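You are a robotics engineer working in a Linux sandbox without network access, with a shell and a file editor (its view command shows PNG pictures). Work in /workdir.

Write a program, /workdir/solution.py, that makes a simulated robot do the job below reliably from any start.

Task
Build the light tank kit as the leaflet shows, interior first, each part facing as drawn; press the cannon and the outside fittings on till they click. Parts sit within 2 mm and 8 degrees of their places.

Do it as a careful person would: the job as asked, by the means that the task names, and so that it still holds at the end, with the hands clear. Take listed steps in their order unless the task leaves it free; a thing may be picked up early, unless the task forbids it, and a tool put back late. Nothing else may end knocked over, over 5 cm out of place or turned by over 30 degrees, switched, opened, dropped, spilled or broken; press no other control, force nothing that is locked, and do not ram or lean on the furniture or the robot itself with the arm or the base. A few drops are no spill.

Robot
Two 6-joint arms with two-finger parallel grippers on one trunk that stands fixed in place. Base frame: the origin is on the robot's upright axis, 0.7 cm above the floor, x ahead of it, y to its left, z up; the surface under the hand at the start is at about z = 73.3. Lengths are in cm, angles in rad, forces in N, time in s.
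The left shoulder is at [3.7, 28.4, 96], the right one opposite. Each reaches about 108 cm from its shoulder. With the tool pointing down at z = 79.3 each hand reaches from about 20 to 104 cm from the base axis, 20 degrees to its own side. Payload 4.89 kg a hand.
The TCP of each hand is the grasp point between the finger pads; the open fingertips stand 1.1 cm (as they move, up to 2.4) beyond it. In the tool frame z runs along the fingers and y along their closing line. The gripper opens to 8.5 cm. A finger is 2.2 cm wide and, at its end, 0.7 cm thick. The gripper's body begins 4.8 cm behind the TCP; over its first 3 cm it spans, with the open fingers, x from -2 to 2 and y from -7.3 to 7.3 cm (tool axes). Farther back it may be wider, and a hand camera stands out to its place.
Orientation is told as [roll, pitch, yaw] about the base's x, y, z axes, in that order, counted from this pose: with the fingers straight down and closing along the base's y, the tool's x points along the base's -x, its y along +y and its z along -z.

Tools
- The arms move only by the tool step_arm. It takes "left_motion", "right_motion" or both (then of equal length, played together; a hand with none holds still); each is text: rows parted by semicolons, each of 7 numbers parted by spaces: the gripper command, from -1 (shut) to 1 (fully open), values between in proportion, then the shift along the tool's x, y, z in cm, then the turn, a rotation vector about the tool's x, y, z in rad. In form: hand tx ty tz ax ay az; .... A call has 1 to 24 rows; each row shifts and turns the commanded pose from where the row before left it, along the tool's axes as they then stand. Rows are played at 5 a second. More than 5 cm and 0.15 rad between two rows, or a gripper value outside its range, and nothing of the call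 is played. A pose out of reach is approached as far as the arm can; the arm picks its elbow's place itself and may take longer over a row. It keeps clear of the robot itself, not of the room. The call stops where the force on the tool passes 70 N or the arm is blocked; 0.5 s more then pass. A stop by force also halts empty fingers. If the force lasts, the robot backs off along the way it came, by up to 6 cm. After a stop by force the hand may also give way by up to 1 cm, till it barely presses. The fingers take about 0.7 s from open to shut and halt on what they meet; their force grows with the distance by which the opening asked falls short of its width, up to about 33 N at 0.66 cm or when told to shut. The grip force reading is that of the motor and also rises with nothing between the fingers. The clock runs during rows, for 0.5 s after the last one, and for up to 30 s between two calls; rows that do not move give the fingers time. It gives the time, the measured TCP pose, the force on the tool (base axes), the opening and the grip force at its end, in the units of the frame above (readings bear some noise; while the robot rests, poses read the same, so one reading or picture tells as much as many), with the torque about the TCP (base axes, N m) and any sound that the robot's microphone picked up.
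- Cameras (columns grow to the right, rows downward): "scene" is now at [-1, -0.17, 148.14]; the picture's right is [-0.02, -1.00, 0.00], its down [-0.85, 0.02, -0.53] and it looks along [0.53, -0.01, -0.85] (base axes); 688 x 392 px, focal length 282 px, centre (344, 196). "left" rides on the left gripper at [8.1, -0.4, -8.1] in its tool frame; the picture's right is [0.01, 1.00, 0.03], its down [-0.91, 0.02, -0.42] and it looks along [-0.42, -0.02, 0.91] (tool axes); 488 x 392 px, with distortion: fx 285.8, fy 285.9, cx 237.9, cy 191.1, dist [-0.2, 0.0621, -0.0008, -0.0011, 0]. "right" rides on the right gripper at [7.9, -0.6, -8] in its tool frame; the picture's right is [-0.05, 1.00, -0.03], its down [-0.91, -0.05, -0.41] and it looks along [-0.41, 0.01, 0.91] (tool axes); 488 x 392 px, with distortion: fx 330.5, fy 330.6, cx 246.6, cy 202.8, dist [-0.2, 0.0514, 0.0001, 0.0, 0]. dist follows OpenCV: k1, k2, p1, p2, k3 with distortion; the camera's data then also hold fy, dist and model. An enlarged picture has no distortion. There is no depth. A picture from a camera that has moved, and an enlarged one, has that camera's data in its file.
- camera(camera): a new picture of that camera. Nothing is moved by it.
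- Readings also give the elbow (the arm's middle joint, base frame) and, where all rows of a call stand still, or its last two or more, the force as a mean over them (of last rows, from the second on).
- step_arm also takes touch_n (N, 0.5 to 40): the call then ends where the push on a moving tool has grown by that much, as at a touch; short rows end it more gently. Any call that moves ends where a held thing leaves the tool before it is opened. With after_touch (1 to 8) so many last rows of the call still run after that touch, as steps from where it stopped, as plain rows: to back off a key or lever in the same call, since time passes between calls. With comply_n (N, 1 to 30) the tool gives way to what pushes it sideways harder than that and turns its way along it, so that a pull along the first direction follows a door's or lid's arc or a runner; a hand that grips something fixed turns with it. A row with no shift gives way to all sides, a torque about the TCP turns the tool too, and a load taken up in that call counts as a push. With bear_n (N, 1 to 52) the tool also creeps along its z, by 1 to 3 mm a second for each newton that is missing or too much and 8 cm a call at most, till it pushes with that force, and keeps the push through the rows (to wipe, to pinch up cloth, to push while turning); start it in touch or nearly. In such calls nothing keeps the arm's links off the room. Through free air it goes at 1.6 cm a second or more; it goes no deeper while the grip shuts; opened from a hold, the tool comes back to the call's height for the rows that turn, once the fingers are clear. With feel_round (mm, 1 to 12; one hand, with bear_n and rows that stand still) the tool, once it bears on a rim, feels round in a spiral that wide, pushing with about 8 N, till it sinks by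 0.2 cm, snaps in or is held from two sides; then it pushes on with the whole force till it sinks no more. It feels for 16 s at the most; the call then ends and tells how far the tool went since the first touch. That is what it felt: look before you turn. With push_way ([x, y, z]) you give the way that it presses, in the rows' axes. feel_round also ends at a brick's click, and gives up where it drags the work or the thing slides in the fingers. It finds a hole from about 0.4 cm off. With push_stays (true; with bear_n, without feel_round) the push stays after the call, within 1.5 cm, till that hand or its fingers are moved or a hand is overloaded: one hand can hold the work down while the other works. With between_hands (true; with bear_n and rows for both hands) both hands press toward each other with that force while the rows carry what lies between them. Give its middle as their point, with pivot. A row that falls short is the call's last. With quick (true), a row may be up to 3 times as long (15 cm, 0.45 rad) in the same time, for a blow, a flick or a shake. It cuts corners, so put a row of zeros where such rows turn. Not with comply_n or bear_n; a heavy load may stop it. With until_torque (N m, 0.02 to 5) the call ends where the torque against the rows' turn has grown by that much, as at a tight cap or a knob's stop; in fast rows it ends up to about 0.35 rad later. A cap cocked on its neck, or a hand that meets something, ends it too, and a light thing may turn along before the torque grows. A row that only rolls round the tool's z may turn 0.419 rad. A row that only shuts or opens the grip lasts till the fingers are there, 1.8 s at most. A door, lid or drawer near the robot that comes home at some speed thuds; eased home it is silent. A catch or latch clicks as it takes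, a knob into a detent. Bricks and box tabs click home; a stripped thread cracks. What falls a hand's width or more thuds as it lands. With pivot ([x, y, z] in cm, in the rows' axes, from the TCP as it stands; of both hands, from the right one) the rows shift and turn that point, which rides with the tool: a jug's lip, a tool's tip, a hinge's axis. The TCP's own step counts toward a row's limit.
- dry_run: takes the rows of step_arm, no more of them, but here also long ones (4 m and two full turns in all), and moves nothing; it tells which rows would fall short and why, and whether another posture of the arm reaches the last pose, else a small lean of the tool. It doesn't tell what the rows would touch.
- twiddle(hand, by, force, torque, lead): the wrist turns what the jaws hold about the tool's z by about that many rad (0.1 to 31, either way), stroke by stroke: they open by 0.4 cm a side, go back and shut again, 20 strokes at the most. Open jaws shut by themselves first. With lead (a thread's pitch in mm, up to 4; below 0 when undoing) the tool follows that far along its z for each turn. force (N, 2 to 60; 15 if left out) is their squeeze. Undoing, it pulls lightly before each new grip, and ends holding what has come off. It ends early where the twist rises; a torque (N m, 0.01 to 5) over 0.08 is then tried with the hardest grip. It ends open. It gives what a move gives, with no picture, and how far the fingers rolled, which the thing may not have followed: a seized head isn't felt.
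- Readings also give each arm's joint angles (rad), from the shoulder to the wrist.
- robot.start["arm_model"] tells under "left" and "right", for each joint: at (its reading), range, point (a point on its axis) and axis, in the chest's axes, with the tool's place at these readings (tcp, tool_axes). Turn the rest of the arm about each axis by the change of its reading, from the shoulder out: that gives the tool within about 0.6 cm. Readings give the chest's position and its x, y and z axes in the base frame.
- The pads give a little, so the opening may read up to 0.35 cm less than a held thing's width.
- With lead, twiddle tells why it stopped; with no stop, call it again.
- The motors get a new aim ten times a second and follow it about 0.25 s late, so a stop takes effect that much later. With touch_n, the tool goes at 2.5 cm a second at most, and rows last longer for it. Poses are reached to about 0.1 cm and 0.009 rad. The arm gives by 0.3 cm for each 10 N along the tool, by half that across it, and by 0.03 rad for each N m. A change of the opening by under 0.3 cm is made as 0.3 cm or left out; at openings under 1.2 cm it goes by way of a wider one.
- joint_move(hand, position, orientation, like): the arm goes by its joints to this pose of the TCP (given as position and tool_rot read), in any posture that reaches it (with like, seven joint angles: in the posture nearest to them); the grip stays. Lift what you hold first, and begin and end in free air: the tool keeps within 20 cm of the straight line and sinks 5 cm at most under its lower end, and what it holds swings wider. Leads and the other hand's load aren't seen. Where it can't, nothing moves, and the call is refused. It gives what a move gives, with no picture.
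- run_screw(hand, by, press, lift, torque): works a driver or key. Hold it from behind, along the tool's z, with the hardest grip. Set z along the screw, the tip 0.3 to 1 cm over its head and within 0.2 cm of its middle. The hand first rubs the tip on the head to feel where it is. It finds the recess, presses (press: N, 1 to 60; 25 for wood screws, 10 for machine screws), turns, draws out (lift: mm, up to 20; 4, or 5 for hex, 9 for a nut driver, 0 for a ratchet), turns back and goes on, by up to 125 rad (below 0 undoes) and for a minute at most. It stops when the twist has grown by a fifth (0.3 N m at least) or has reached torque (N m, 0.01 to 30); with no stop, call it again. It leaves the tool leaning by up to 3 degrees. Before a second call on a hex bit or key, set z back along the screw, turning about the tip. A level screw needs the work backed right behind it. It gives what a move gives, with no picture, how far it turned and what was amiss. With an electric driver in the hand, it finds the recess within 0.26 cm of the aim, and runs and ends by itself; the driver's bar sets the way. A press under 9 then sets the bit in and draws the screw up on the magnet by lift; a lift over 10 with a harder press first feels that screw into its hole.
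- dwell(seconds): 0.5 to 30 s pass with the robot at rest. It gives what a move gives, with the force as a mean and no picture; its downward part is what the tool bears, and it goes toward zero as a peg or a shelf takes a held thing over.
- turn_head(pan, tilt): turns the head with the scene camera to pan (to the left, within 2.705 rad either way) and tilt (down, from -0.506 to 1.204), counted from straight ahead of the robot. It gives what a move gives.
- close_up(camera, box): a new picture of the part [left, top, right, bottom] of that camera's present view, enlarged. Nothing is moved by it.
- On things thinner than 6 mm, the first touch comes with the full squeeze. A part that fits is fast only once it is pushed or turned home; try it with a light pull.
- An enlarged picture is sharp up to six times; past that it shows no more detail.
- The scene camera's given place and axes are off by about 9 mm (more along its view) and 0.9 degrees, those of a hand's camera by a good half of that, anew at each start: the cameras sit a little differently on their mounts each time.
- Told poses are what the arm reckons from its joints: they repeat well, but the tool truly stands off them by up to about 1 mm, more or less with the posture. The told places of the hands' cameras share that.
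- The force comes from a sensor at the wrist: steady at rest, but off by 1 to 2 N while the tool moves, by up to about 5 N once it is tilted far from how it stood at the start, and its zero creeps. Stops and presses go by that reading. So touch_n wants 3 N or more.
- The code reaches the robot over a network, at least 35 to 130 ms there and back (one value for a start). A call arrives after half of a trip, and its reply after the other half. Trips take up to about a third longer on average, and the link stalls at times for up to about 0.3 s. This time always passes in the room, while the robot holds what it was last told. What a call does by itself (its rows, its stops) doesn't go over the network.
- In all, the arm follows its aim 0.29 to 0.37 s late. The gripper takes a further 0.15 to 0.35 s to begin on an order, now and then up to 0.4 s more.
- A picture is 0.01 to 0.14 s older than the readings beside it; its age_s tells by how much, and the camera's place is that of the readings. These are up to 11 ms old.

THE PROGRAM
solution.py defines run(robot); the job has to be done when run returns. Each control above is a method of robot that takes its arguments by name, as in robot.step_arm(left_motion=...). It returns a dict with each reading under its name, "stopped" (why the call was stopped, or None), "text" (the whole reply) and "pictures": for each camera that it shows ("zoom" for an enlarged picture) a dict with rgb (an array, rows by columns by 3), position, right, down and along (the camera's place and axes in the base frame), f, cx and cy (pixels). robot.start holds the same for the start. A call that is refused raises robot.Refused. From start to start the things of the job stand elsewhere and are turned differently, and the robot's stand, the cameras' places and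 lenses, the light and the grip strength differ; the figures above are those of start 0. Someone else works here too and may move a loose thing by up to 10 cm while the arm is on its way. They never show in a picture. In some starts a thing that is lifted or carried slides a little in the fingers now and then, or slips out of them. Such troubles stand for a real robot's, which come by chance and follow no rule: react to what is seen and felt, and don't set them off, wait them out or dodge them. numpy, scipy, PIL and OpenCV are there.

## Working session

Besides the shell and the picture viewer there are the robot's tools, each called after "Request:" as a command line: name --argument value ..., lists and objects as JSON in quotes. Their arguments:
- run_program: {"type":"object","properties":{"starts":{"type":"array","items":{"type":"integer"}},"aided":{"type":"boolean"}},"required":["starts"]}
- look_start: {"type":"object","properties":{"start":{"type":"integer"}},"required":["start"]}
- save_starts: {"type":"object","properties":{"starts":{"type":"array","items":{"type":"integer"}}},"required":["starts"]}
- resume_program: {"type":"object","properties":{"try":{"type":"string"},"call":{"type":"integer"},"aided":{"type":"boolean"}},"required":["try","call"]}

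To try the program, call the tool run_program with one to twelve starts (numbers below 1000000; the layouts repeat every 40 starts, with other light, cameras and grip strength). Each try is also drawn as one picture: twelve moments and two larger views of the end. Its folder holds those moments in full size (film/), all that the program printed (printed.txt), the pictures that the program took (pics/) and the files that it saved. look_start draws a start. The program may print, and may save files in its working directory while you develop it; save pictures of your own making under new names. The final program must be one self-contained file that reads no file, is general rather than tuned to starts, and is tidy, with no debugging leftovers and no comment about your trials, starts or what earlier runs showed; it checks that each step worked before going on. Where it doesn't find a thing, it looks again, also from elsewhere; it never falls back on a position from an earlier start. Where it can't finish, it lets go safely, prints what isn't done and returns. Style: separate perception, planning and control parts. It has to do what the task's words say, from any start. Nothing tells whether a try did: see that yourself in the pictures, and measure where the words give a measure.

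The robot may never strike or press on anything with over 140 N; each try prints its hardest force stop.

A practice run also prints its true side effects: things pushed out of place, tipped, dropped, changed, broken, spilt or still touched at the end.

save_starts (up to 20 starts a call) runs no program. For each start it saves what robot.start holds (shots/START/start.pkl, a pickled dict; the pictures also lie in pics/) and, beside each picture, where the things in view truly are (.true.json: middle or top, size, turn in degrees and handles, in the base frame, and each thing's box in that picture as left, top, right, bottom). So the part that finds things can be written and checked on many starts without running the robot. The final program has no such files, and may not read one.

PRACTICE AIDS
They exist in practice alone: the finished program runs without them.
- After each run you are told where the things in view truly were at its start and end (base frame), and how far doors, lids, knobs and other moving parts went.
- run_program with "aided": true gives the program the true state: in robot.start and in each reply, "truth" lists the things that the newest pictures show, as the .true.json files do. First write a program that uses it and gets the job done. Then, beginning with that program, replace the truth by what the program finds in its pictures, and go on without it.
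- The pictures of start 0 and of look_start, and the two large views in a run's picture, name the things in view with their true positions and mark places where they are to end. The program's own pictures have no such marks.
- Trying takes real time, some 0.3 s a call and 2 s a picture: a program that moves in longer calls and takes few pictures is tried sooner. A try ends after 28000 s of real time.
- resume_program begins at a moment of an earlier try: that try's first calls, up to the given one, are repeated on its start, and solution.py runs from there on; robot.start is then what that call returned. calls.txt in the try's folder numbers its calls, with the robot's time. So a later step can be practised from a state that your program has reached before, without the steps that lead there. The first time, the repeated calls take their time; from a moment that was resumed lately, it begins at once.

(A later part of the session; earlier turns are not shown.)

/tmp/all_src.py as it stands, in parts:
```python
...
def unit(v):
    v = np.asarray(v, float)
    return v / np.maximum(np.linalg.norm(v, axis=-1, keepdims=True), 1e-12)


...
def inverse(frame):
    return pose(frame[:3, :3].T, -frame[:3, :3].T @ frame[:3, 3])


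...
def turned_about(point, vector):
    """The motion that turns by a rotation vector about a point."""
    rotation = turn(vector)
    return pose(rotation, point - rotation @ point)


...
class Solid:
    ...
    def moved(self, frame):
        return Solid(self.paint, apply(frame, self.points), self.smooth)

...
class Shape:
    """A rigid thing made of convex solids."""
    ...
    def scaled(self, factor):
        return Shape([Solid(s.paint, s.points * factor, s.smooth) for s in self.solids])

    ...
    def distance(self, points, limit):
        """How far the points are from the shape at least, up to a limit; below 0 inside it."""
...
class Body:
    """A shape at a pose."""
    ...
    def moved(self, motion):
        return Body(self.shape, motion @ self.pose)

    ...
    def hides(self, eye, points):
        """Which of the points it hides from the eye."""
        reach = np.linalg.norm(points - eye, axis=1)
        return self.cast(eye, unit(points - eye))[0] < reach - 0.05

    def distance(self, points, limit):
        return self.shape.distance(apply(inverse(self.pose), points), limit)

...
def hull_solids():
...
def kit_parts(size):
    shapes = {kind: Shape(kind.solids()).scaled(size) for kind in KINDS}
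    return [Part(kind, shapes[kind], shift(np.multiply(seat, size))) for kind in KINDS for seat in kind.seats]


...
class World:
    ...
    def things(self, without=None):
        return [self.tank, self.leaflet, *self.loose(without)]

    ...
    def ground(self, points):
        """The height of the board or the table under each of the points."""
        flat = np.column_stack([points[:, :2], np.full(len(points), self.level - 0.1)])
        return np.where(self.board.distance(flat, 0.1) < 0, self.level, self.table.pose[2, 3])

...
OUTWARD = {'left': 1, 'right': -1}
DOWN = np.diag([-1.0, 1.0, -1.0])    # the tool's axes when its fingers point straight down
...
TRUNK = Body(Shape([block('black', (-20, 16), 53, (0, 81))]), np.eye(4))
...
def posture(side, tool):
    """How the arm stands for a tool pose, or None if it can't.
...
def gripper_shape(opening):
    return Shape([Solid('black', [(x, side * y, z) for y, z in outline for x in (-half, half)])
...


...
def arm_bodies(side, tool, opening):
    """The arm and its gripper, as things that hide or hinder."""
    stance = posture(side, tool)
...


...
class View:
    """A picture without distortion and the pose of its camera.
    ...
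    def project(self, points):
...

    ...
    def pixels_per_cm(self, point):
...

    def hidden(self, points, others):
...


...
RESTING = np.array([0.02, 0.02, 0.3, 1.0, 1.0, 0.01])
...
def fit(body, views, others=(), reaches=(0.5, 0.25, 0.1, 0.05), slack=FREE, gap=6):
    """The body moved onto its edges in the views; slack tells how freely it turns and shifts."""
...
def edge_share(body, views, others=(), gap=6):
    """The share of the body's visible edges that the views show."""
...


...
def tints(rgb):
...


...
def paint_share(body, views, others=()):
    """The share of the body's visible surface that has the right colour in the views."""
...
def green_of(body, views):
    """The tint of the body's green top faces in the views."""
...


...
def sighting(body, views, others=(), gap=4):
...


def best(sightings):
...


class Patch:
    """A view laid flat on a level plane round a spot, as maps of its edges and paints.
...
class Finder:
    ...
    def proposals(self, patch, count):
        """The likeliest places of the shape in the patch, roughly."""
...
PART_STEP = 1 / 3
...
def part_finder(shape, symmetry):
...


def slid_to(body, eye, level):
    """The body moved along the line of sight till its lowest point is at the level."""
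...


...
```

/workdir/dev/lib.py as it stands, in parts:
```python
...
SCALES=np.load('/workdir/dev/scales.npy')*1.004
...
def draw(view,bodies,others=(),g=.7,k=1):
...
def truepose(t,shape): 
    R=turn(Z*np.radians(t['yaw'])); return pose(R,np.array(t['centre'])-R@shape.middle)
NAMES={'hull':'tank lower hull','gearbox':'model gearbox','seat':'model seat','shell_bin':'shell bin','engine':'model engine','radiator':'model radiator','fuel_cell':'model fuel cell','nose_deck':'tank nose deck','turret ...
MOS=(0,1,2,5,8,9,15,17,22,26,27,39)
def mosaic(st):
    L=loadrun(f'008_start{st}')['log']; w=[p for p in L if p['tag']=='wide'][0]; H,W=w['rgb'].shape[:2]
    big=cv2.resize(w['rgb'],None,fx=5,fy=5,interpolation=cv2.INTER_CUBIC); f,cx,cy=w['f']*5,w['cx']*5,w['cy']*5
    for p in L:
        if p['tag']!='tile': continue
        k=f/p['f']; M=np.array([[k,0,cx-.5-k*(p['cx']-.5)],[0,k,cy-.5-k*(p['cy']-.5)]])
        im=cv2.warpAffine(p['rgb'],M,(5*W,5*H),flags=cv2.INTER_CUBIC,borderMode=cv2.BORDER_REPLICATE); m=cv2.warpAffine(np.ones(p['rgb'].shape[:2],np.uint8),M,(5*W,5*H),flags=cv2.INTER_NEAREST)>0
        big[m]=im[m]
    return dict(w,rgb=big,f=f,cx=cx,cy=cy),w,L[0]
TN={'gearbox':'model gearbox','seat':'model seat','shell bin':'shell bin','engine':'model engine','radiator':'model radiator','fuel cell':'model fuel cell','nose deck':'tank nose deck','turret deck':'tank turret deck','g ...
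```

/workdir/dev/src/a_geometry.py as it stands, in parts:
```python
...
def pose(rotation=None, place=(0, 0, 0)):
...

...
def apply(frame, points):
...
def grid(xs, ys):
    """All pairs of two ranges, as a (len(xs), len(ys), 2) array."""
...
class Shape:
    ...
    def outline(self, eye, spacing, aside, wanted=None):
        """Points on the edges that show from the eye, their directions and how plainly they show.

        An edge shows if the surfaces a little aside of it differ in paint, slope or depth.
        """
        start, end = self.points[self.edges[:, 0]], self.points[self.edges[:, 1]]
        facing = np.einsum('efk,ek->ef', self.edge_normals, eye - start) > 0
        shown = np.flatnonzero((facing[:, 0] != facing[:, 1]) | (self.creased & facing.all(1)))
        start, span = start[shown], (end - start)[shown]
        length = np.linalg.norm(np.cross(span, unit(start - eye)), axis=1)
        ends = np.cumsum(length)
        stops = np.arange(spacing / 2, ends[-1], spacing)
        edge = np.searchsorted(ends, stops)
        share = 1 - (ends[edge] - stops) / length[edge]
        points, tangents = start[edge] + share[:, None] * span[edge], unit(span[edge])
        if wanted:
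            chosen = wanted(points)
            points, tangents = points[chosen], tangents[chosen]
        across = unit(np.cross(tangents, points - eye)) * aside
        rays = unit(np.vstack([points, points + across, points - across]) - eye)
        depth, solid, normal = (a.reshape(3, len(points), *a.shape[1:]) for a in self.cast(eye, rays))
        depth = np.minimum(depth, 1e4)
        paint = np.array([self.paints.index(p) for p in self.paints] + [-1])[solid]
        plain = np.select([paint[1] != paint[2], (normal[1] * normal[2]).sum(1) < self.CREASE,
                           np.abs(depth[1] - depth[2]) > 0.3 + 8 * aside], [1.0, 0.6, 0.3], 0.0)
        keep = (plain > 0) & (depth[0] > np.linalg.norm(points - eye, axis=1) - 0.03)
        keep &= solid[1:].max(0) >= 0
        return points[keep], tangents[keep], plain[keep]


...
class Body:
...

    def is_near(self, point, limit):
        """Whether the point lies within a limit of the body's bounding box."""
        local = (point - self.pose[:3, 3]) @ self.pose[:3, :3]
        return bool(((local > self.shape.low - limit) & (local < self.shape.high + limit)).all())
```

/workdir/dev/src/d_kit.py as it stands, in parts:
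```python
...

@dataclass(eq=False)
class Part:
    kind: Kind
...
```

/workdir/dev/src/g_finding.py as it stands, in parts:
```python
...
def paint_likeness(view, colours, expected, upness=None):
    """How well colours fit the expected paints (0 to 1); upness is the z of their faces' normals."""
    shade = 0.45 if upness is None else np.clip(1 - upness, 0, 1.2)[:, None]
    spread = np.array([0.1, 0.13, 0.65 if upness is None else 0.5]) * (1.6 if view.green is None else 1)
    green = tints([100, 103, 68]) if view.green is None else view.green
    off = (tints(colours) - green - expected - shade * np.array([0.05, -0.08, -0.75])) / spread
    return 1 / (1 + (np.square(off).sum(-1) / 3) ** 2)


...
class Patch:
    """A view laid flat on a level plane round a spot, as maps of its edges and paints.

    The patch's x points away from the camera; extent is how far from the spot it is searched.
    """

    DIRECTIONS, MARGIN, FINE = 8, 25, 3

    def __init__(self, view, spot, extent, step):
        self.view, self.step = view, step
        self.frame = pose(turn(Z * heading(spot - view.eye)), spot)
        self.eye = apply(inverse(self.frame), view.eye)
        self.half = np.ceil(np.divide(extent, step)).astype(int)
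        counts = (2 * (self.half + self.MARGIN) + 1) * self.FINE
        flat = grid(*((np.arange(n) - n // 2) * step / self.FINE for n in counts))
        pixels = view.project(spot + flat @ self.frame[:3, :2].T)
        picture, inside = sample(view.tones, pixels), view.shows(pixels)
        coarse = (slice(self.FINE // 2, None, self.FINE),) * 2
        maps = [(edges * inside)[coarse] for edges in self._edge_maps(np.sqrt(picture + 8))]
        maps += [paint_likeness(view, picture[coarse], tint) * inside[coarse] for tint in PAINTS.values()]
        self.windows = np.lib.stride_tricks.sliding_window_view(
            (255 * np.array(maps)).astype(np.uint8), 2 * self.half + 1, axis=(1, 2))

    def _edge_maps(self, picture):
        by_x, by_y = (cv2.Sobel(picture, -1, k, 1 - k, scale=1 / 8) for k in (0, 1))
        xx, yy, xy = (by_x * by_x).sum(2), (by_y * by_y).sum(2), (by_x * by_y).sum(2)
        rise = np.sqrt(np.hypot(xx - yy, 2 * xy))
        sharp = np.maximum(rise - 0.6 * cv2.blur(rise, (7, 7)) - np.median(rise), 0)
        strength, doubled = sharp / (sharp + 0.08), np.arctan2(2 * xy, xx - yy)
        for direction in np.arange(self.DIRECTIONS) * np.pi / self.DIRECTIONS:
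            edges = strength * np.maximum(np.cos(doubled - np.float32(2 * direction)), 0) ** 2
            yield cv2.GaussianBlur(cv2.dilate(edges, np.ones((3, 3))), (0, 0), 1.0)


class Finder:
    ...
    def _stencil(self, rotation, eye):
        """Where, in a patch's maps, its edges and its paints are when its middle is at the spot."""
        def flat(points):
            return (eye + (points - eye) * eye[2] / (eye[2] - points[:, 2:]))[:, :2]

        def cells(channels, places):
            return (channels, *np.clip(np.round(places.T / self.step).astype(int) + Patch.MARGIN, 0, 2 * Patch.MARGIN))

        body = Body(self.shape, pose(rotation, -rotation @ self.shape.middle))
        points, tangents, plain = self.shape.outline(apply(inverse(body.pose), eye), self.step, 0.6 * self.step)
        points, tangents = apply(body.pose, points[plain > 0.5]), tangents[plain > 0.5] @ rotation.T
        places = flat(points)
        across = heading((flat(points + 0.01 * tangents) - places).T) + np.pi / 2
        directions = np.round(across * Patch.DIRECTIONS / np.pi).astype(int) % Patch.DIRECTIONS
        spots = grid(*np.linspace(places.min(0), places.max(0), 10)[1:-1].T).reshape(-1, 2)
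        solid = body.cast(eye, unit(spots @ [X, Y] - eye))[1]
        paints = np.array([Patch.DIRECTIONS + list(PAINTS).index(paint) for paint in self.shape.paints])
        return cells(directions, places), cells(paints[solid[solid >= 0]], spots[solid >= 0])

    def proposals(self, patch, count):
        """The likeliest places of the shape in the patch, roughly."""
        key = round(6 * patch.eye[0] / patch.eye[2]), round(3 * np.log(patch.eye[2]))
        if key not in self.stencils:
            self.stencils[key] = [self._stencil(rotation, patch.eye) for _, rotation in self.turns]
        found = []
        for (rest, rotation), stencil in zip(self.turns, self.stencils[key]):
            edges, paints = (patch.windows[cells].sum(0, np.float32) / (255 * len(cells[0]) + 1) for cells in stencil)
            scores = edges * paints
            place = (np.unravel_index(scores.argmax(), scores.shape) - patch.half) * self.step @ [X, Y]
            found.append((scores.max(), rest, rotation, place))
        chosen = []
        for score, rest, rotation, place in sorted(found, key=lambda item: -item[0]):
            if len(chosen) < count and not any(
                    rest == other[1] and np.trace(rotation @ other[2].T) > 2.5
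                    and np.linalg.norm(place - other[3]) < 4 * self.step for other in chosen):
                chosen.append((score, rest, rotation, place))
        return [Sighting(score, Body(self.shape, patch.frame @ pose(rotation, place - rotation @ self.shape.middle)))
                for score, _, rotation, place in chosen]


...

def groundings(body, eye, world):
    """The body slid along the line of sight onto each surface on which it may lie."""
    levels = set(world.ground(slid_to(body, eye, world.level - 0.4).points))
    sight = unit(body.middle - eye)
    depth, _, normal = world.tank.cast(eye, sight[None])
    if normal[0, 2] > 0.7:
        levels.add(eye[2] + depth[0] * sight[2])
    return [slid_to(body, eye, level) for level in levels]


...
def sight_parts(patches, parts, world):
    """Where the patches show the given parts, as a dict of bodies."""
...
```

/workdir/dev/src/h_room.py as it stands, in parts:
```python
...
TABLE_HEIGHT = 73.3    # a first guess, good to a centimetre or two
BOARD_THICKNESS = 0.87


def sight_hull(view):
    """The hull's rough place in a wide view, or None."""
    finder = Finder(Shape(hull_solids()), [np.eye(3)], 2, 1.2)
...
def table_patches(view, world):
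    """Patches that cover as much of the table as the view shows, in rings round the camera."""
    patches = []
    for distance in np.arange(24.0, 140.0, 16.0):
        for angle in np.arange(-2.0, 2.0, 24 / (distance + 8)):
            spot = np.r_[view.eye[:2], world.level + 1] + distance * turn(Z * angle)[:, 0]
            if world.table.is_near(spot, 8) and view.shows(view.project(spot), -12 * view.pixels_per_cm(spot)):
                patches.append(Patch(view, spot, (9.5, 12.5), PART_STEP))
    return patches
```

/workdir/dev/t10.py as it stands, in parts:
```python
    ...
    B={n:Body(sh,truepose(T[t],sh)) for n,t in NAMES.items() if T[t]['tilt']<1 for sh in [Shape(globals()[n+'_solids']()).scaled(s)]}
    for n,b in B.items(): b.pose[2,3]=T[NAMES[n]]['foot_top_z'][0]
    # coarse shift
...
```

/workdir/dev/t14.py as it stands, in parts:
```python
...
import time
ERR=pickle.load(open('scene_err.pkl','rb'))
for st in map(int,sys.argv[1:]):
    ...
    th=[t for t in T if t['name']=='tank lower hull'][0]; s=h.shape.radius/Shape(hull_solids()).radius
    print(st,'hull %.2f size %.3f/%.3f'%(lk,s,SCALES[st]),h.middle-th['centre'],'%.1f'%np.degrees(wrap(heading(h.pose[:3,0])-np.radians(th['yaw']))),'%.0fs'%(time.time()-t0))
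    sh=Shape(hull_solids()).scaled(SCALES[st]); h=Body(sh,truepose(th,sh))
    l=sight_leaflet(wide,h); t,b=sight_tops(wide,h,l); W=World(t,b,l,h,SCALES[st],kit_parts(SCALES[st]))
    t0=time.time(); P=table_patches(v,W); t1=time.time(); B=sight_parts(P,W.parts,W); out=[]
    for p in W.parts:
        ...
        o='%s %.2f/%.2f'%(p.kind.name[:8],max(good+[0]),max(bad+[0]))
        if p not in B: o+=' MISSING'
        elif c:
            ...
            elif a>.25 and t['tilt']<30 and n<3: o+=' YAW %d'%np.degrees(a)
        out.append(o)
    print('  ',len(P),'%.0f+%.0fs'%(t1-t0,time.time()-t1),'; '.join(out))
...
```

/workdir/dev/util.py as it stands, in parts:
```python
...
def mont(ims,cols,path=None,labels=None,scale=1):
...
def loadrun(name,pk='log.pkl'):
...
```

View /workdir/dev/v/a.png

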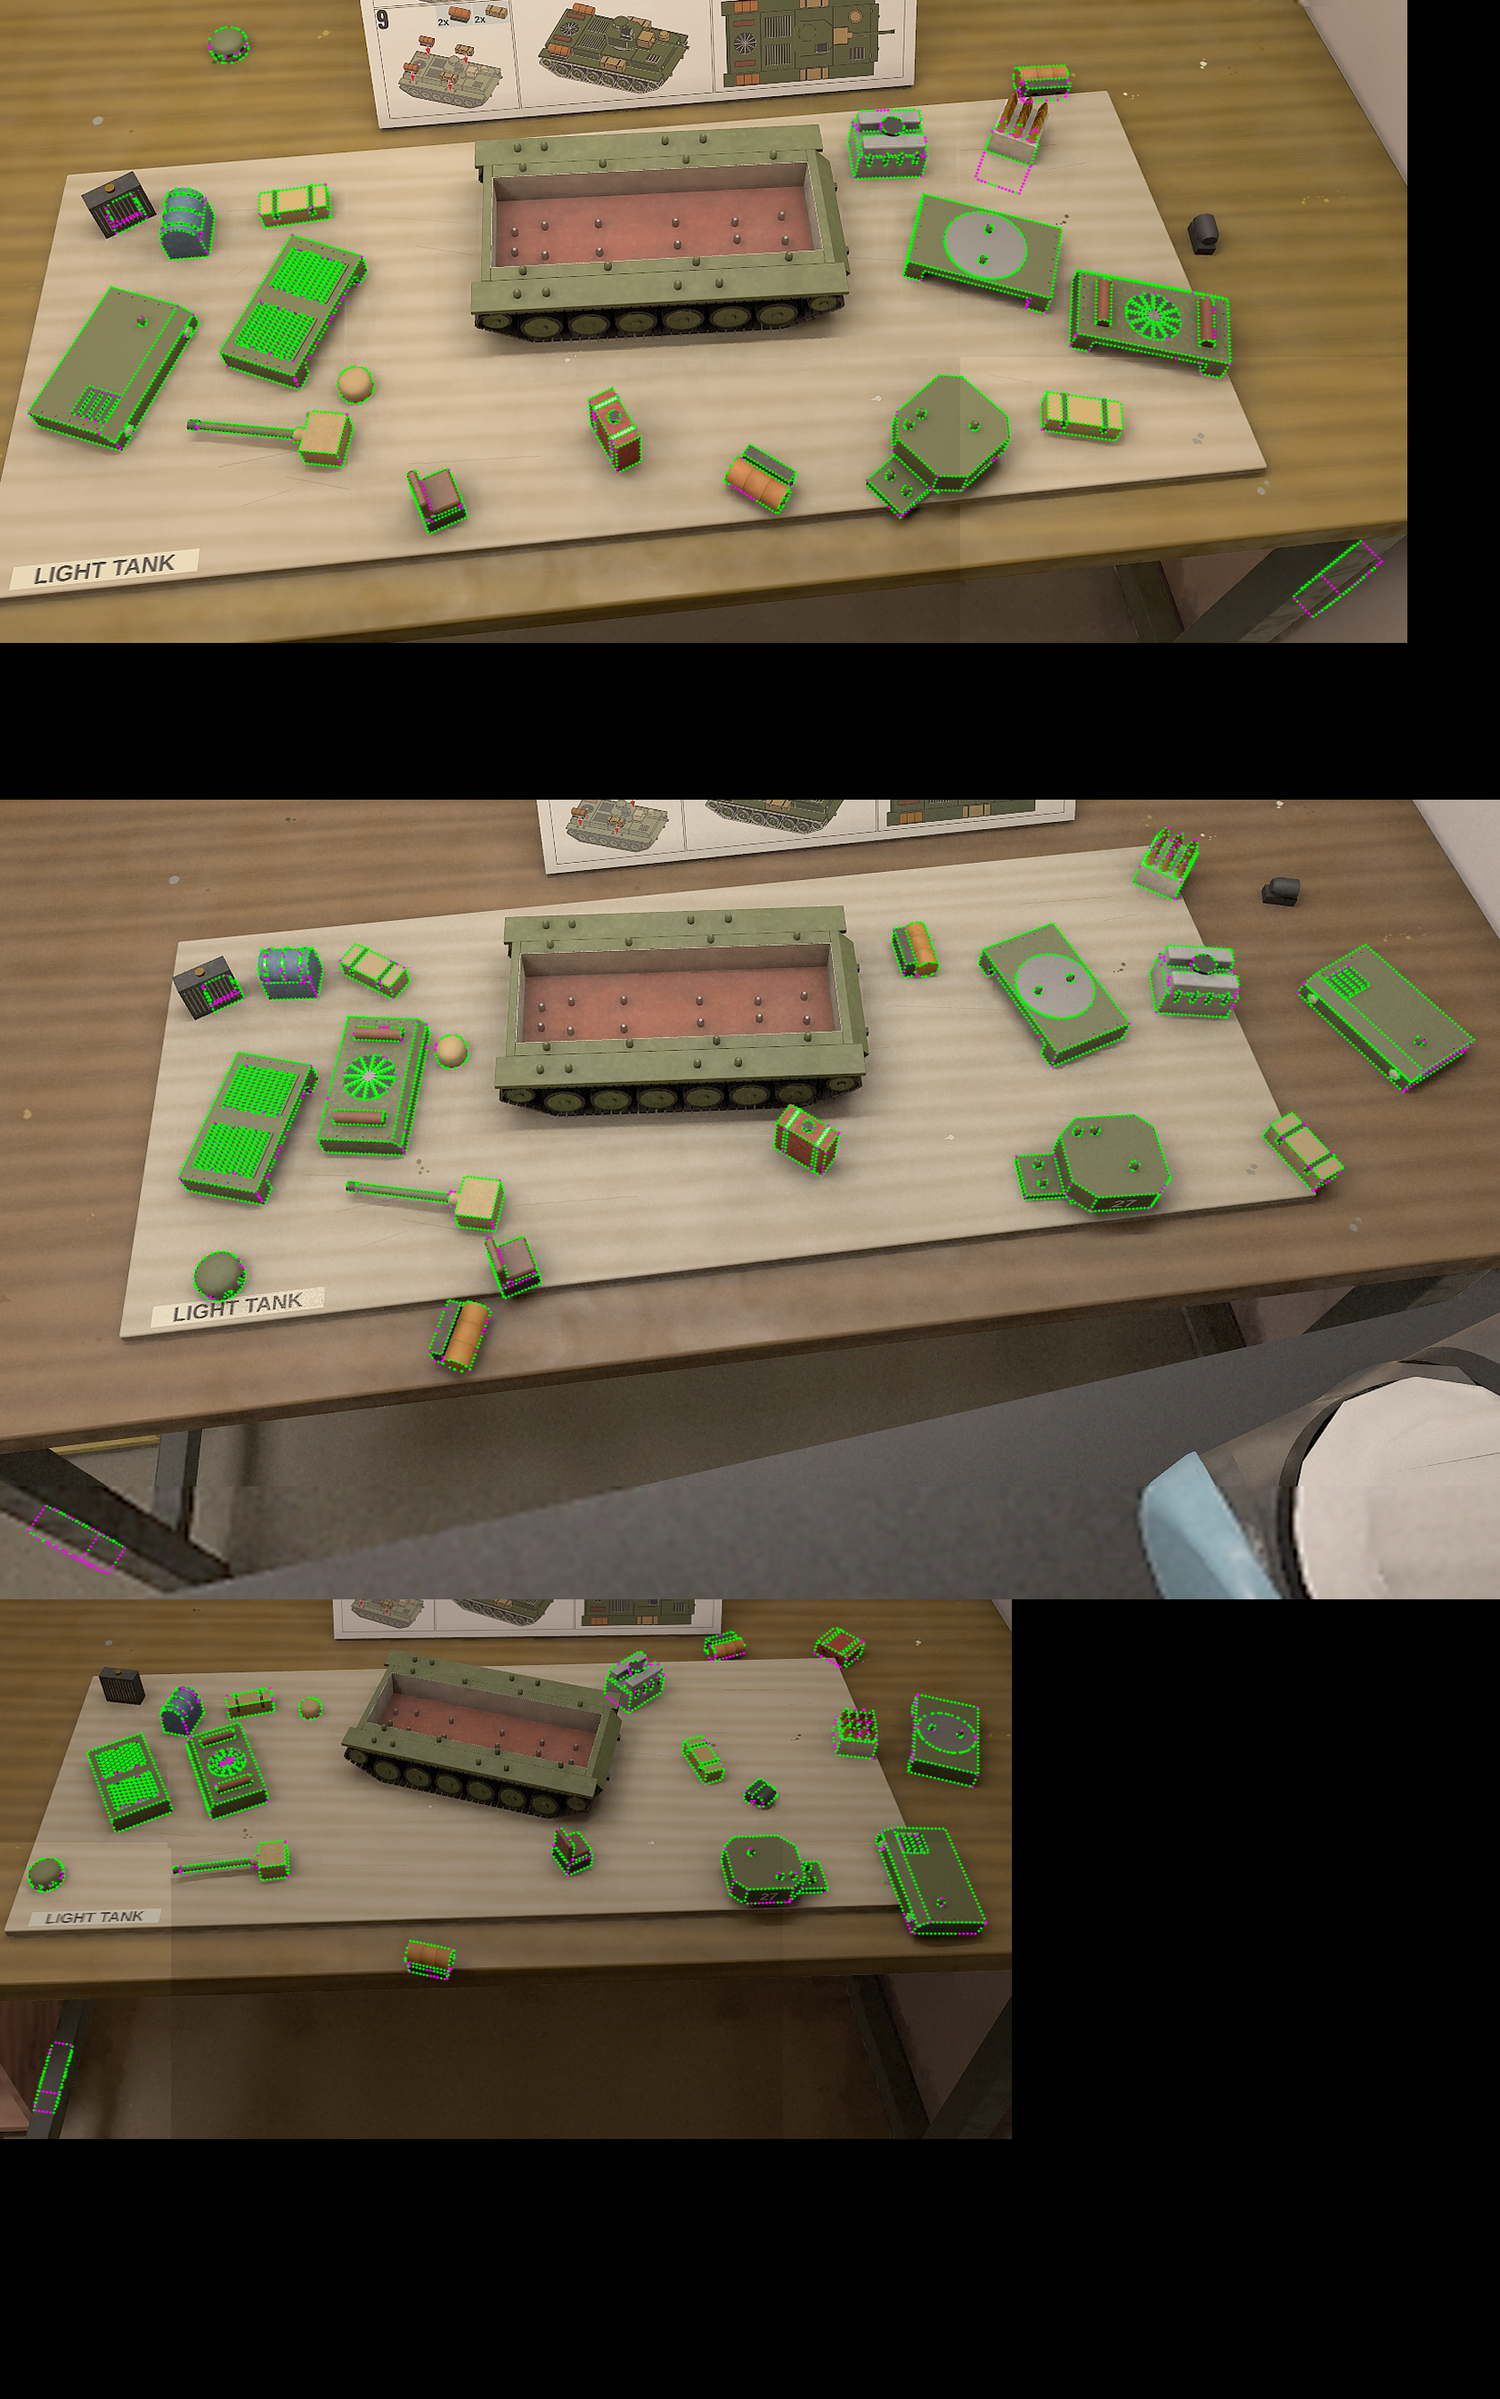

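```bash
cd /workdir/dev; python - <<'E'
def sub(f,a,b):
    s=open(f).read(); assert s.count(a)==1,(f,a,s.count(a)); open(f,'w').write(s.replace(a,b))
sub('src/a_geometry.py','''        return points[keep], tangents[keep], plain[keep]
''','''        _, cell, crowd = np.unique(np.floor(points[keep]) @ [1, 100, 10000], return_inverse=True, return_counts=True)
        return points[keep], tangents[keep], plain[keep] / np.maximum(crowd[cell] * min(spacing, 1) / 2, 1)
''')
sub('src/a_geometry.py','''differ in paint, slope or depth.
''','''differ in paint, slope or depth;
        crowded edges count for less.
''')
sub('src/g_finding.py','''        points, tangents = apply(body.pose, points[plain > 0.5]), tangents[plain > 0.5] @ rotation.T
''','''        chosen = np.diff(np.floor(np.cumsum(plain ** 2)), prepend=0) > 0
        points, tangents = apply(body.pose, points[chosen]), tangents[chosen] @ rotation.T
''')
sub('src/g_finding.py','''    The patch's x points away from the camera; extent is how far from the spot it is searched.
''','''    The patch's x points away from the camera. It is searched as far from the spot as the extent
    tells, and only over the table, if that is given.
''')
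sub('src/g_finding.py',"extent, step):","extent, step, table=None):")
sub('src/g_finding.py','''        counts = (2 * (self.half''','''        places = apply(self.frame, grid(*(np.arange(-n, n + 1) * step for n in self.half)) @ [X, Y])
        self.searched = table.is_near(places, [0, 0, 20]) if table else True
        counts = (2 * (self.half''')
sub('src/g_finding.py',"scores = edges * paints\n","scores = edges * paints * patch.searched\n")
sub('src/a_geometry.py','''    def is_near(self, point, limit):
        """Whether the point lies within a limit of the body's bounding box."""
        local = (point - self.pose[:3, 3]) @ self.pose[:3, :3]
        return bool(((local > self.shape.low - limit) & (local < self.shape.high + limit)).all())
''','''    def is_near(self, points, limit):
        """Whether each point lies within a limit of the body's bounding box."""
        local = (points - self.pose[:3, 3]) @ self.pose[:3, :3]
        return ((local > self.shape.low - limit) & (local < self.shape.high + limit)).all(-1)
''')
sub('src/h_room.py',"PART_STEP))","PART_STEP, world.table))")
sub('lib.py',"big[m]=im[m]","big[m]=np.clip(im[m]*(ref[m].mean(0)/im[m].mean(0)),0,255)")
sub('lib.py',"    for p in L:\n        if p['tag']!='tile'","    ref=big.copy()\n    for p in L:\n        if p['tag']!='tile'")
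sub('t14.py',"        if p not in B: o+=","        if p.kind.name in('crate','drum'): o='%s %.2f'%(p.kind.name,max([s[0] for s in sight_parts.all if s[1] is B.get(p)]+[0]))\n        if p not in B: o+=")
sub('t14.py',"        out.append(o)","        if re.search('[A-Z]',o) or float(re.search(r'\\d\\.\\d+',o)[0])<.5 or (good and max(good)<max(bad+[0])+.1): out.append(o)")
sub('t14.py',"    print(st,'hull","    print(st,end=' ');0 and print(st,'hull")
E
cat > ed.py <<'E'
import glob
def sub(f,a,b):
    f=glob.glob(f'/workdir/dev/src/{f}_*.py')[0] if len(f)==1 else f
    s=open(f).read(); assert s.count(a)==1,(f,a,s.count(a)); open(f,'w').write(s.replace(a,b))
def between(f,a,z,b):
    f=glob.glob(f'/workdir/dev/src/{f}_*.py')[0] if len(f)==1 else f
    s=open(f).read(); assert s.count(a)==1,(f,a,s.count(a)); i=s.index(a); j=s.index(z,i+len(a)) if z else len(s); open(f,'w').write(s[:i]+b+s[j:])
E
cat > par.sh <<'E'
#!/bin/bash
# usage: par.sh script args...  (two processes)
export OMP_NUM_THREADS=1 OPENBLAS_NUM_THREADS=1; s=$1; shift; a=(); b=(); i=0
for x in "$@"; do if ((i++%2)); then b+=($x); else a+=($x); fi; done
python $s ${a[@]} > /tmp/o1.txt 2>&1 & python $s ${b[@]} > /tmp/o2.txt 2>&1; wait; cat /tmp/o1.txt /tmp/o2.txt
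E
chmod +x par.sh; ./par.sh t14.py 0 1 2 5 8 9 15 17 22 26 27 39
```

```text
0    37 1+35s shell bi 0.00/0.00 MISSING; searchli 0.00/0.52 MISSING
2    37 2+32s shell bi 0.39/0.19; fuel cel 0.25/0.11; drum 0.49
8    36 1+30s shell bi 0.38/0.31; fuel cel 0.35/0.35; nose dec 0.38/0.56; drum 0.43
15    36 1+35s shell bi 0.47/0.27; fuel cel 0.49/0.13; searchli 0.43/0.32; cupola 0.49/0.34; crate 0.45; drum 0.41
22    39 1+31s shell bi 0.00/0.24 MISSING; fuel cel 0.36/0.14; hatch 0.00/0.46 ERR 52.4
27    35 1+32s shell bi 0.36/0.22; engine 0.62/0.27 ERR 1.4; fuel cel 0.43/0.09; nose dec 0.44/0.54 ERR 1.6; cannon 0.58/0.35 TILT 92/0; searchli 0.66/0.42 ERR 1.5; cupola 0.00/0.43 MISSING; drum 0.48; drum 0.40
1    34 1+29s shell bi 0.46/0.30; nose dec 0.55/0.52; searchli 0.00/0.51 MISSING
5    38 1+33s searchli 0.00/0.62 MISSING
9    35 2+31s gearbox 0.63/0.07 TILT 87/0; seat 0.20/0.49 ERR 72.0; shell bi 0.46/0.26; fuel cel 0.44/0.17; drum 0.43
17    37 1+32s shell bi 0.45/0.28; fuel cel 0.34/0.13; searchli 0.00/0.39 MISSING; cupola 0.60/0.37 TILT 179/0
26    37 2+35s gearbox 0.68/0.06 TILT 88/0; shell bi 0.33/0.16; fuel cel 0.49/0.19; searchli 0.00/0.41 MISSING
39    37 1+31s gearbox 0.60/0.06 TILT 91/0; shell bi 0.41/0.25; radiator 0.55/0.30 TILT 158/0; fuel cel 0.32/0.00; nose dec 0.34/0.50 ERR 19.2; searchli 0.30/0.50 ERR 43.7; drum 0.38; drum 0.00 MISSING
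```

```bash
cd /workdir/dev; cat > t15.py <<'E'
from lib import *
ERR=pickle.load(open('scene_err.pkl','rb'))
C={0:['shell bin','searchlight'],2:['fuel cell'],8:['nose deck','fuel cell'],22:['shell bin','hatch'],27:['nose deck','cannon','cupola'],1:['searchlight','nose deck'],5:['searchlight'],9:['gearbox','seat'],17:['searchlight','cupola'],26:['gearbox','searchlight'],39:['radiator','nose deck','searchlight','fuel cell','gearbox']}
ims=[];lab=[]
for st,names in C.items():
    big,w,_=mosaic(st); T=loadrun(f'008_start{st}')['truth']; v=View(big,ERR[st])
    th=[t for t in T if t['name']=='tank lower hull'][0]; sh=Shape(hull_solids()).scaled(SCALES[st]); h=Body(sh,truepose(th,sh)); v.green=green_of(h,[v])
    for p in kit_parts(SCALES[st]):
        if p.kind.name not in names: continue
        t=[t for t in T if t['name']==TN[p.kind.name]][0]; c=np.array(t['centre'])
        P=part_finder(p.shape,p.kind.symmetry).proposals(Patch(v,np.r_[c[:2],h.pose[2,3]+1],(2,2),PART_STEP),6)
        S=[sighting(fit(slid_to(q.body,v.eye,t['foot_top_z'][0]),[v],(),(.5,.3,.15),RESTING,4),[v]) for q in P]; b=best(S).body
        tr=fit(Body(p.shape,truepose(t,p.shape)),[v],(),(.5,.3,.15),RESTING,4)
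        print(st,p.kind.name,'tilt',t['tilt'],'prop',np.round([q.likeness for q in P],2),'fit',np.round([q.likeness for q in S],2),'true e%.2f p%.2f'%(edge_share(tr,[v],gap=4),paint_share(tr,[v])))
        u=v.project(c).astype(int); r=int(max(v.pixels_per_cm(c)*p.shape.radius*1.5,36)); u=np.maximum(u,r); x=dict(big,rgb=big['rgb'][u[1]-r:u[1]+r,u[0]-r:u[0]+r],cx=big['cx']-u[0]+r,cy=big['cy']-u[1]+r)
        ims.append(draw(View(x,ERR[st]),[b],k=110/r)); lab.append(f'{st} {p.kind.name}')
mont(ims,8,'v/a.png',labels=lab)
E
python t15.py
```

```text
0 shell bin tilt 0 prop [0.37 0.36 0.31 0.31 0.29 0.26] fit [0.44 0.29 0.21 0.44 0.23 0.21] true e0.74 p0.61
0 searchlight tilt 0 prop [0.46 0.41 0.39 0.37 0.34 0.3 ] fit [0.5  0.32 0.22 0.22 0.23 0.22] true e0.75 p0.66
2 fuel cell tilt 90 prop [0.21 0.19 0.18 0.15 0.15 0.12] fit [0.25 0.1  0.19 0.08 0.1  0.08] true e0.31 p0.26
8 fuel cell tilt 0 prop [0.23 0.2  0.18 0.18 0.17 0.16] fit [0.34 0.14 0.22 0.14 0.09 0.12] true e0.80 p0.42
8 nose deck tilt 8 prop [0.36 0.35 0.34 0.23 0.22 0.18] fit [0.35 0.32 0.3  0.19 0.29 0.16] true e0.47 p0.74
22 shell bin tilt 0 prop [0.32 0.28 0.28 0.28 0.28 0.28] fit [0.39 0.15 0.17 0.13 0.11 0.14] true e0.65 p0.58
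22 hatch tilt 0 prop [0.5  0.47 0.47 0.46 0.41 0.4 ] fit [0.41 0.35 0.25 0.39 0.32 0.35] true e0.37 p0.88
27 nose deck tilt 0 prop [0.49 0.44 0.37 0.36 0.24 0.23] fit [0.7  0.45 0.35 0.4  0.19 0.2 ] true e0.75 p0.93
27 cannon tilt 0 prop [0.54 0.52 0.5  0.48 0.16 0.14] fit [0.75 0.59 0.55 0.52 0.14 0.12] true e0.83 p0.90
27 cupola tilt 27 prop [0.2  0.17 0.17 0.16 0.14 0.14] fit [0.15 0.15 0.17 0.09 0.12 0.17] true e0.37 p0.46
1 nose deck tilt 6 prop [0.45 0.41 0.37 0.34 0.28 0.24] fit [0.73 0.41 0.35 0.32 0.25 0.18] true e0.80 p0.90
1 searchlight tilt 86 prop [0.52 0.45 0.44 0.4  0.39 0.38] fit [0.44 0.3  0.38 0.26 0.27 0.24] true e0.45 p0.57
5 searchlight tilt 0 prop [0.51 0.48 0.42 0.42 0.4  0.39] fit [0.24 0.54 0.4  0.22 0.25 0.24] true e0.74 p0.72
9 gearbox tilt 0 prop [0.63 0.62 0.6  0.58 0.52 0.45] fit [0.37 0.5  0.62 0.49 0.54 0.43] true e0.62 p0.81
9 seat tilt 22 prop [0.35 0.33 0.33 0.33 0.33 0.32] fit [0.2  0.2  0.19 0.16 0.11 0.2 ] true e0.38 p0.48
17 searchlight tilt 86 prop [0.53 0.53 0.43 0.42 0.42 0.42] fit [0.43 0.62 0.34 0.35 0.34 0.29] true e0.43 p0.65
17 cupola tilt 0 prop [0.71 0.7  0.6  0.53 0.51 0.44] fit [0.62 0.57 0.54 0.42 0.41 0.3 ] true e0.73 p0.94
26 gearbox tilt 0 prop [0.7  0.66 0.46 0.36 0.32 0.32] fit [0.67 0.65 0.32 0.28 0.21 0.2 ] true e0.79 p0.82
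26 searchlight tilt 86 prop [0.45 0.44 0.39 0.38 0.37 0.35] fit [0.3  0.58 0.43 0.24 0.25 0.26] true e0.44 p0.58
39 gearbox tilt 0 prop [0.65 0.64 0.63 0.57 0.57 0.47] fit [0.54 0.38 0.58 0.5  0.5  0.39] true e0.69 p0.80
39 radiator tilt 0 prop [0.48 0.45 0.44 0.44 0.43 0.43] fit [0.38 0.37 0.43 0.56 0.37 0.68] true e0.79 p0.92
39 fuel cell tilt 0 prop [0.32 0.27 0.23 0.2  0.13 0.12] fit [0.32 0.29 0.21 0.18 0.05 0.04] true e0.74 p0.42
39 nose deck tilt 8 prop [0.44 0.41 0.37 0.35 0.26 0.22] fit [0.33 0.56 0.29 0.37 0.18 0.18] true e0.63 p0.91
39 searchlight tilt 0 prop [0.52 0.49 0.49 0.48 0.45 0.44] fit [0.3  0.32 0.25 0.17 0.29 0.13] true e0.45 p0.76
```

View /workdir/dev/v/a.png

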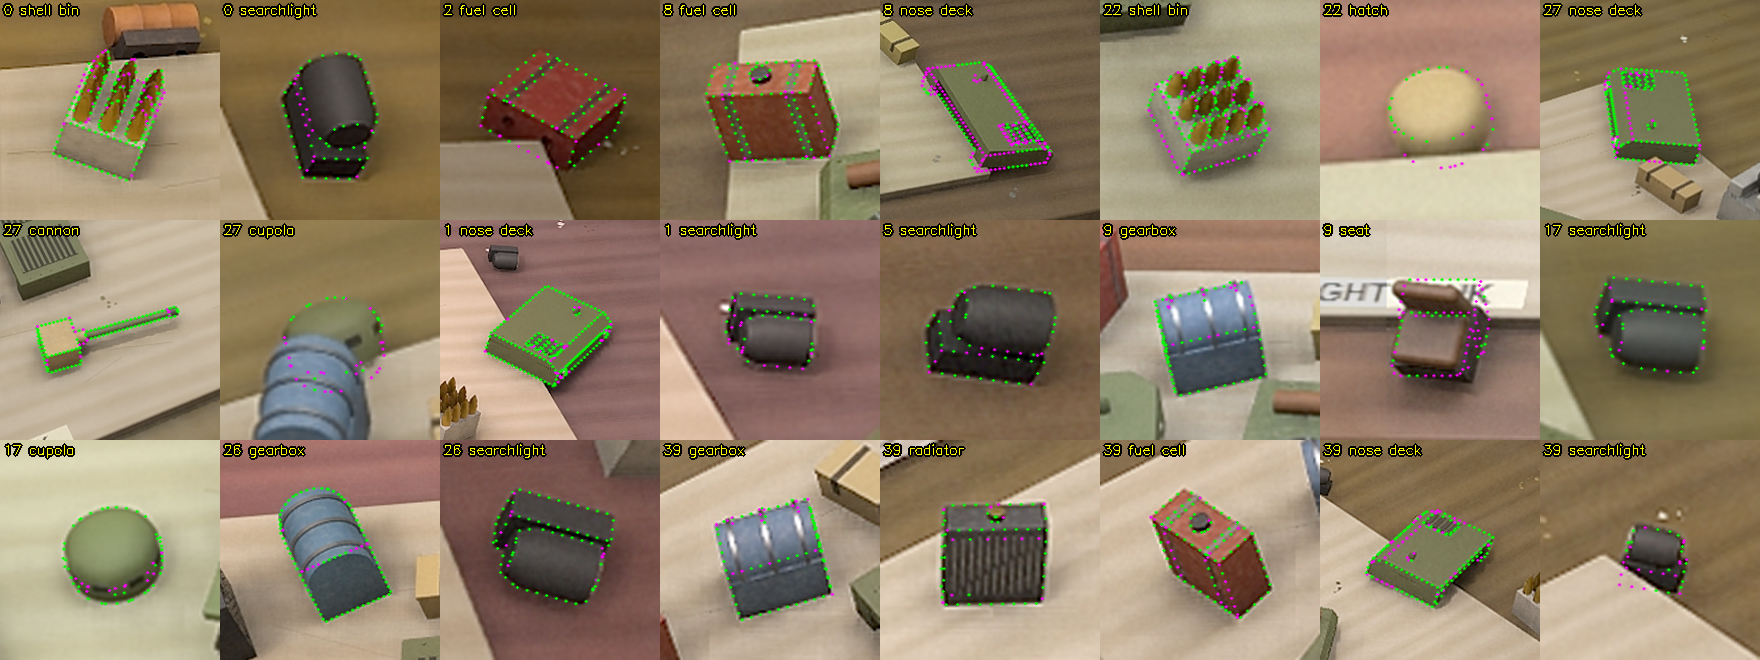

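```bash
cd /workdir/dev; python - <<'E'
from ed import *
sub('g','''    off = (tints(colours) - green - expected - shade * np.array([0.05, -0.08, -0.75])) / spread
    return 1 / (1 + (np.square(off).sum(-1) / 3) ** 2)''','''    off = tints(colours) - green - expected - shade * np.array([0.05, -0.08, -0.75])
    vividness = np.linalg.norm(np.subtract(expected, PAINTS['grey'])[..., :2], axis=-1, keepdims=True)
    return 1 / (1 + (np.square(off / spread / np.maximum(2.6 * vividness, 1)).sum(-1) / 3) ** 2)''')
sub('g','''    The patch's x points away from the camera. It is searched as far from the spot as the extent
    tells, and only over the table, if that is given.
''','''    The patch's x points away from the camera; extent is how far from the spot it is searched.
''')
sub('g',"extent, step, table=None):","extent, step):")
sub('g','''        places = apply(self.frame, grid(*(np.arange(-n, n + 1) * step for n in self.half)) @ [X, Y])
        self.searched = table.is_near(places, [0, 0, 20]) if table else True
''','''        self.places = apply(self.frame, grid(*(np.arange(-n, n + 1) * step for n in self.half)) @ [X, Y])
        self.open = np.ones(self.places.shape[:2], bool)
''')
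sub('g','''    def _edge_maps(self''','''    def narrow(self, table, things):
        """Leaves those places open for the search that are on the table and show none of the things."""
        self.open &= table.is_near(self.places, np.array([0, 0, 20]))
        beyond = 2 * self.places[self.open] - self.view.eye
        self.open[self.open] = ~self.view.hidden(beyond, things)

    def _edge_maps(self''')
sub('g',"patch.searched","patch.open")
sub('f',"FLAT = ","LEANING = np.array([0.2, 0.2, 0.3, 1.0, 1.0, 0.01])\nFLAT = ")
between('g','def groundings',None,'''def laid_down(body, view, world, others):
    """The best fit of a body that is slid along the line of sight onto the board or the table."""
    points = slid_to(body, view.eye, world.level - 0.4).points
    levels = set(world.ground(points + 0.5 * unit(points - points.mean(0))))
    tries = [(level, RESTING) for level in levels] + [(world.level - 0.3, LEANING)] * (len(levels) - 1)
    return best(part_sighting(fit(slid_to(body, view.eye, level), [view], others, (0.5, 0.3, 0.2, 0.12), slack, 5),
                              [view], others) for level, slack in tries)


def part_sighting(body, views, others):
    """A sighting that favours parts that stand upright."""
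    return Sighting(sighting(body, views, others).likeness * (1 if body.pose[2, 2] > 0.8 else 0.85), body)


def clash(body, other, eye):
    """Whether a body can't be where it seems to be, as the other one fills or hides that place."""
    points = apply(body.pose, body.shape.skeleton)
    inner = (points + body.middle) / 2
    return other.is_near(body.middle, 15) and (other.hides(eye, points).mean() > 0.75
                                               or (other.distance(inner, 0.1) < 0).mean() > 0.3)


def sight_parts(views, patches, parts, world):
    """Where the views show the given parts, as a dict of sightings; the plainest are taken first."""
    known = [world.board, world.tank, world.leaflet, *(p.body for p in world.parts if p.body and p not in parts)]
    found = {}
    for least, count in ((0.62, 6), (0.42, 10), (0.25, 14)):
        sightings = []
        for patch in patches:
            patch.narrow(world.table, known[1:])
        for shape, kind in {part.shape: part.kind for part in parts if part not in found}.items():
            finder = part_finder(shape, kind.symmetry)
            rough = [(*seen, patch.view) for patch in patches for seen in finder.proposals(patch, count // 2 + 1)]
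            rough = sorted(rough, key=lambda item: -item[0])[:count * len(kind.seats)]
            fitted = [laid_down(body, view, world, known) for score, body, view in rough if score > 0.12]
            if len(views) > 1:
                fitted = [part_sighting(fit(seen.body, views, known), views, known)
                          for seen in fitted if seen.likeness > 0.15]
            sightings += fitted
        sight_parts.all = sightings if count == 6 else sight_parts.all + sightings  # DEV
        for seen in sorted(sightings, key=lambda seen: -seen.likeness * seen.body.shape.radius ** 0.3):
            part = next((p for p in parts if p.shape is seen.body.shape and p not in found), None)
            pairs = [pair for other in known[1:] for pair in ((seen.body, other), (other, seen.body))]
            if part and seen.likeness > least and not any(all(clash(*pair, v.eye) for v in views) for pair in pairs):
                found[part] = seen
                known.append(seen.body)
    return found


''')
sub('t14.py',"B=sight_parts(P,W.parts,W);","B={p:s.body for p,s in sight_parts([v],P,W.parts,W).items()};")
E
./par.sh t14.py 0 1 2 5 8 9 15 17 22 26 27 39
```

```text
0 Traceback (most recent call last):
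  File "/workdir/dev/t14.py", line 12, in <module>
    t0=time.time(); P=table_patches(v,W); t1=time.time(); B={p:s.body for p,s in sight_parts([v],P,W.parts,W).items()}; out=[]
                      ~~~~~~~~~~~~~^^^^^
  File "/tmp/all_src.py", line 1119, in table_patches
    patches.append(Patch(view, spot, (9.5, 12.5), PART_STEP, world.table))
                   ~~~~~^^^^^^^^^^^^^^^^^^^^^^^^^^^^^^^^^^^^^^^^^^^^^^^^^
TypeError: Patch.__init__() takes 5 positional arguments but 6 were given
1 Traceback (most recent call last):
  File "/workdir/dev/t14.py", line 12, in <module>
    t0=time.time(); P=table_patches(v,W); t1=time.time(); B={p:s.body for p,s in sight_parts([v],P,W.parts,W).items()}; out=[]
                      ~~~~~~~~~~~~~^^^^^
  File "/tmp/all_src.py", line 1119, in table_patches
    patches.append(Patch(view, spot, (9.5, 12.5), PART_STEP, world.table))
                   ~~~~~^^^^^^^^^^^^^^^^^^^^^^^^^^^^^^^^^^^^^^^^^^^^^^^^^
TypeError: Patch.__init__() takes 5 positional arguments but 6 were given
```

```bash
cd /workdir/dev; python - <<'E'
from ed import *
sub('h',"PART_STEP, world.table))","PART_STEP))")
sub('g','''        found = []
        for (rest''','''        found = []
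        for (rest''')
sub('g',"for patch in patches for seen in finder.proposals(patch, count // 2 + 1)]","for patch in patches if patch.open.any()\n                     for seen in finder.proposals(patch, count)]")
E
./par.sh t14.py 0 1 2 5 8 9 15 17 22 26 27 39
```

```text
0    37 2+38s searchli 0.49/0.51
2    37 1+38s shell bi 0.54/0.15 ERR 1.3; fuel cel 0.43/0.18; turret 0.74/0.33 ERR 1.3; cupola 0.74/0.00 ERR 1.3; drum 0.47
8    36 1+39s shell bi 0.47/0.26; fuel cel 0.62/0.40 ERR 1.3; nose dec 0.38/0.58
15    36 1+41s searchli 0.44/0.33; drum 0.44
22    39 1+35s 
27    35 1+36s shell bi 0.47/0.28; engine 0.62/0.30 ERR 1.4; radiator 0.49/0.28; nose dec 0.00/0.56 ERR 1.6; cannon 0.51/0.31 TILT 177/0; searchli 0.58/0.48 ERR 1.5; cupola 0.00/0.35 MISSING
1    34 1+34s nose dec 0.56/0.53; searchli 0.39/0.44
5    38 1+37s searchli 0.53/0.61
9    35 1+37s seat 0.23/0.26 ERR 72.1
17    37 1+35s 
26    37 1+40s searchli 0.49/0.37
39    37 2+35s searchli 0.44/0.42 TILT 96/0; drum 0.46
```

```bash
cd /workdir/dev; python - <<'E'
from ed import *
between('g','def laid_down','def part_sighting','''def leanings(body, board):
    """The body tipped as it may be with one side on the board and the other on the table."""
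    rims = board.shape.planes[0][np.abs(board.shape.planes[0][:, 2]) < 0.5]
    outward = board.pose[:3, :3] @ rims[np.argmax(rims @ inverse(board.pose) @ np.r_[body.middle, 1]), :3]
    slopes = BOARD_THICKNESS / np.ptp(body.points @ outward) / np.array([1.1, 0.7])
    return [body.moved(turned_about(body.middle, np.cross(Z, outward) * slope)) for slope in slopes]


def laid_down(body, view, world, others):
    """The best fit of a body that is slid along the line of sight onto the board or the table."""
    points = slid_to(body, view.eye, world.level - 0.4).points
    levels = set(world.ground(points + 0.5 * unit(points - points.mean(0))))
    tries = [(slid_to(body, view.eye, level), RESTING) for level in levels]
    if len(levels) > 1:
        tries += [(slid_to(tipped, view.eye, min(levels)), LEANING) for tipped in leanings(body, world.board)]
    return best(part_sighting(fit(start, [view], others, (0.5, 0.3, 0.2, 0.12), slack, 5), [view], others)
                for start, slack in tries)


''')
sub('h',"BOARD_THICKNESS = 0.87\n","")
sub('d','''@dataclass(eq=False)
class World:''','''BOARD_THICKNESS = 0.87


@dataclass(eq=False)
class World:''')
E
./par.sh t14.py 1 8 9 27 39 2
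```

```text
1    34 1+31s searchli 0.39/0.44
9    35 1+36s seat 0.23/0.26 ERR 72.1
39    37 1+34s radiator 0.43/0.29 ERR 2.1; searchli 0.46/0.44 TILT 17/0; drum 0.46
8    36 1+35s shell bi 0.47/0.26; nose dec 0.62/0.58
27    35 1+36s shell bi 0.47/0.20; engine 0.62/0.29 ERR 1.4; radiator 0.49/0.28; nose dec 0.00/0.56 ERR 1.6; cannon 0.51/0.31 TILT 177/0; searchli 0.58/0.48 ERR 1.5; cupola 0.00/0.35 MISSING
2    37 1+36s fuel cel 0.43/0.18; turret 0.74/0.33 ERR 1.3; cupola 0.74/0.00 ERR 1.3; drum 0.48
```

```bash
cd /workdir/dev; cat > t16.py <<'E'
from lib import *
ims=[]
for st in (0,5,18,27):
    S=start(st); v=View(S['pictures']['scene']); B=[TRUNK]
    for k in OUTWARD:
        T=pose(Rotation.from_euler('xyz',S[k+'_tool_rot']).as_matrix()@DOWN,S[k+'_position']); B+=arm_bodies(k,T,8.5)
        p=posture(k,T); print(np.round([p.azimuth,np.arccos(p.stretch),p.roll],2),S[k+'_joint angles'])
    ims.append(draw(v,B,B))
cal=pickle.load(open('cal0.pkl','rb')); L=loadrun('007')['log']
for p in [p for p in L if 'hover' in p['tag'] or 'pre' in p['tag']][:12:6]+[p for p in loadrun('004')['log'] if 'fing' in p['tag']][:3]:
    if 'dist' in p: continue
    v=View(p,cal[0][p['cam']]); ims.append(draw(v,[Body(gripper_shape(p['opening']),p['tool'])]))
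mont(ims,3,'v/a.png',scale=.8)
E
python t16.py
```

```text
[-0.17  1.78  0.17] [0.171, 0.026, 0.0, 1.785, 1.812, 1.571, 0.171]
[ 0.06  1.78 -0.06] [0.063, 0.143, 0.0, 1.784, 1.927, 1.571, 0.063]
[-0.5   1.36  0.5 ] [0.503, 0.382, 0.0, 1.36, 1.74, 1.571, 0.503]
[-0.36  1.89  0.36] [-0.365, -0.007, 0.0, 1.887, 1.88, 1.571, -0.367]
[-0.08  1.64  0.08] [0.082, 0.15, 0.0, 1.644, 1.794, 1.571, 0.08]
[-0.13  1.41  0.13] [-0.127, 0.325, 0.0, 1.412, 1.735, 1.571, -0.127]
[ 0.06  1.74 -0.06] [-0.063, 0.061, 0.0, 1.742, 1.801, 1.569, -0.061]
[ 0.26  1.76 -0.26] [0.264, 0.148, 0.0, 1.763, 1.909, 1.571, 0.262]
```

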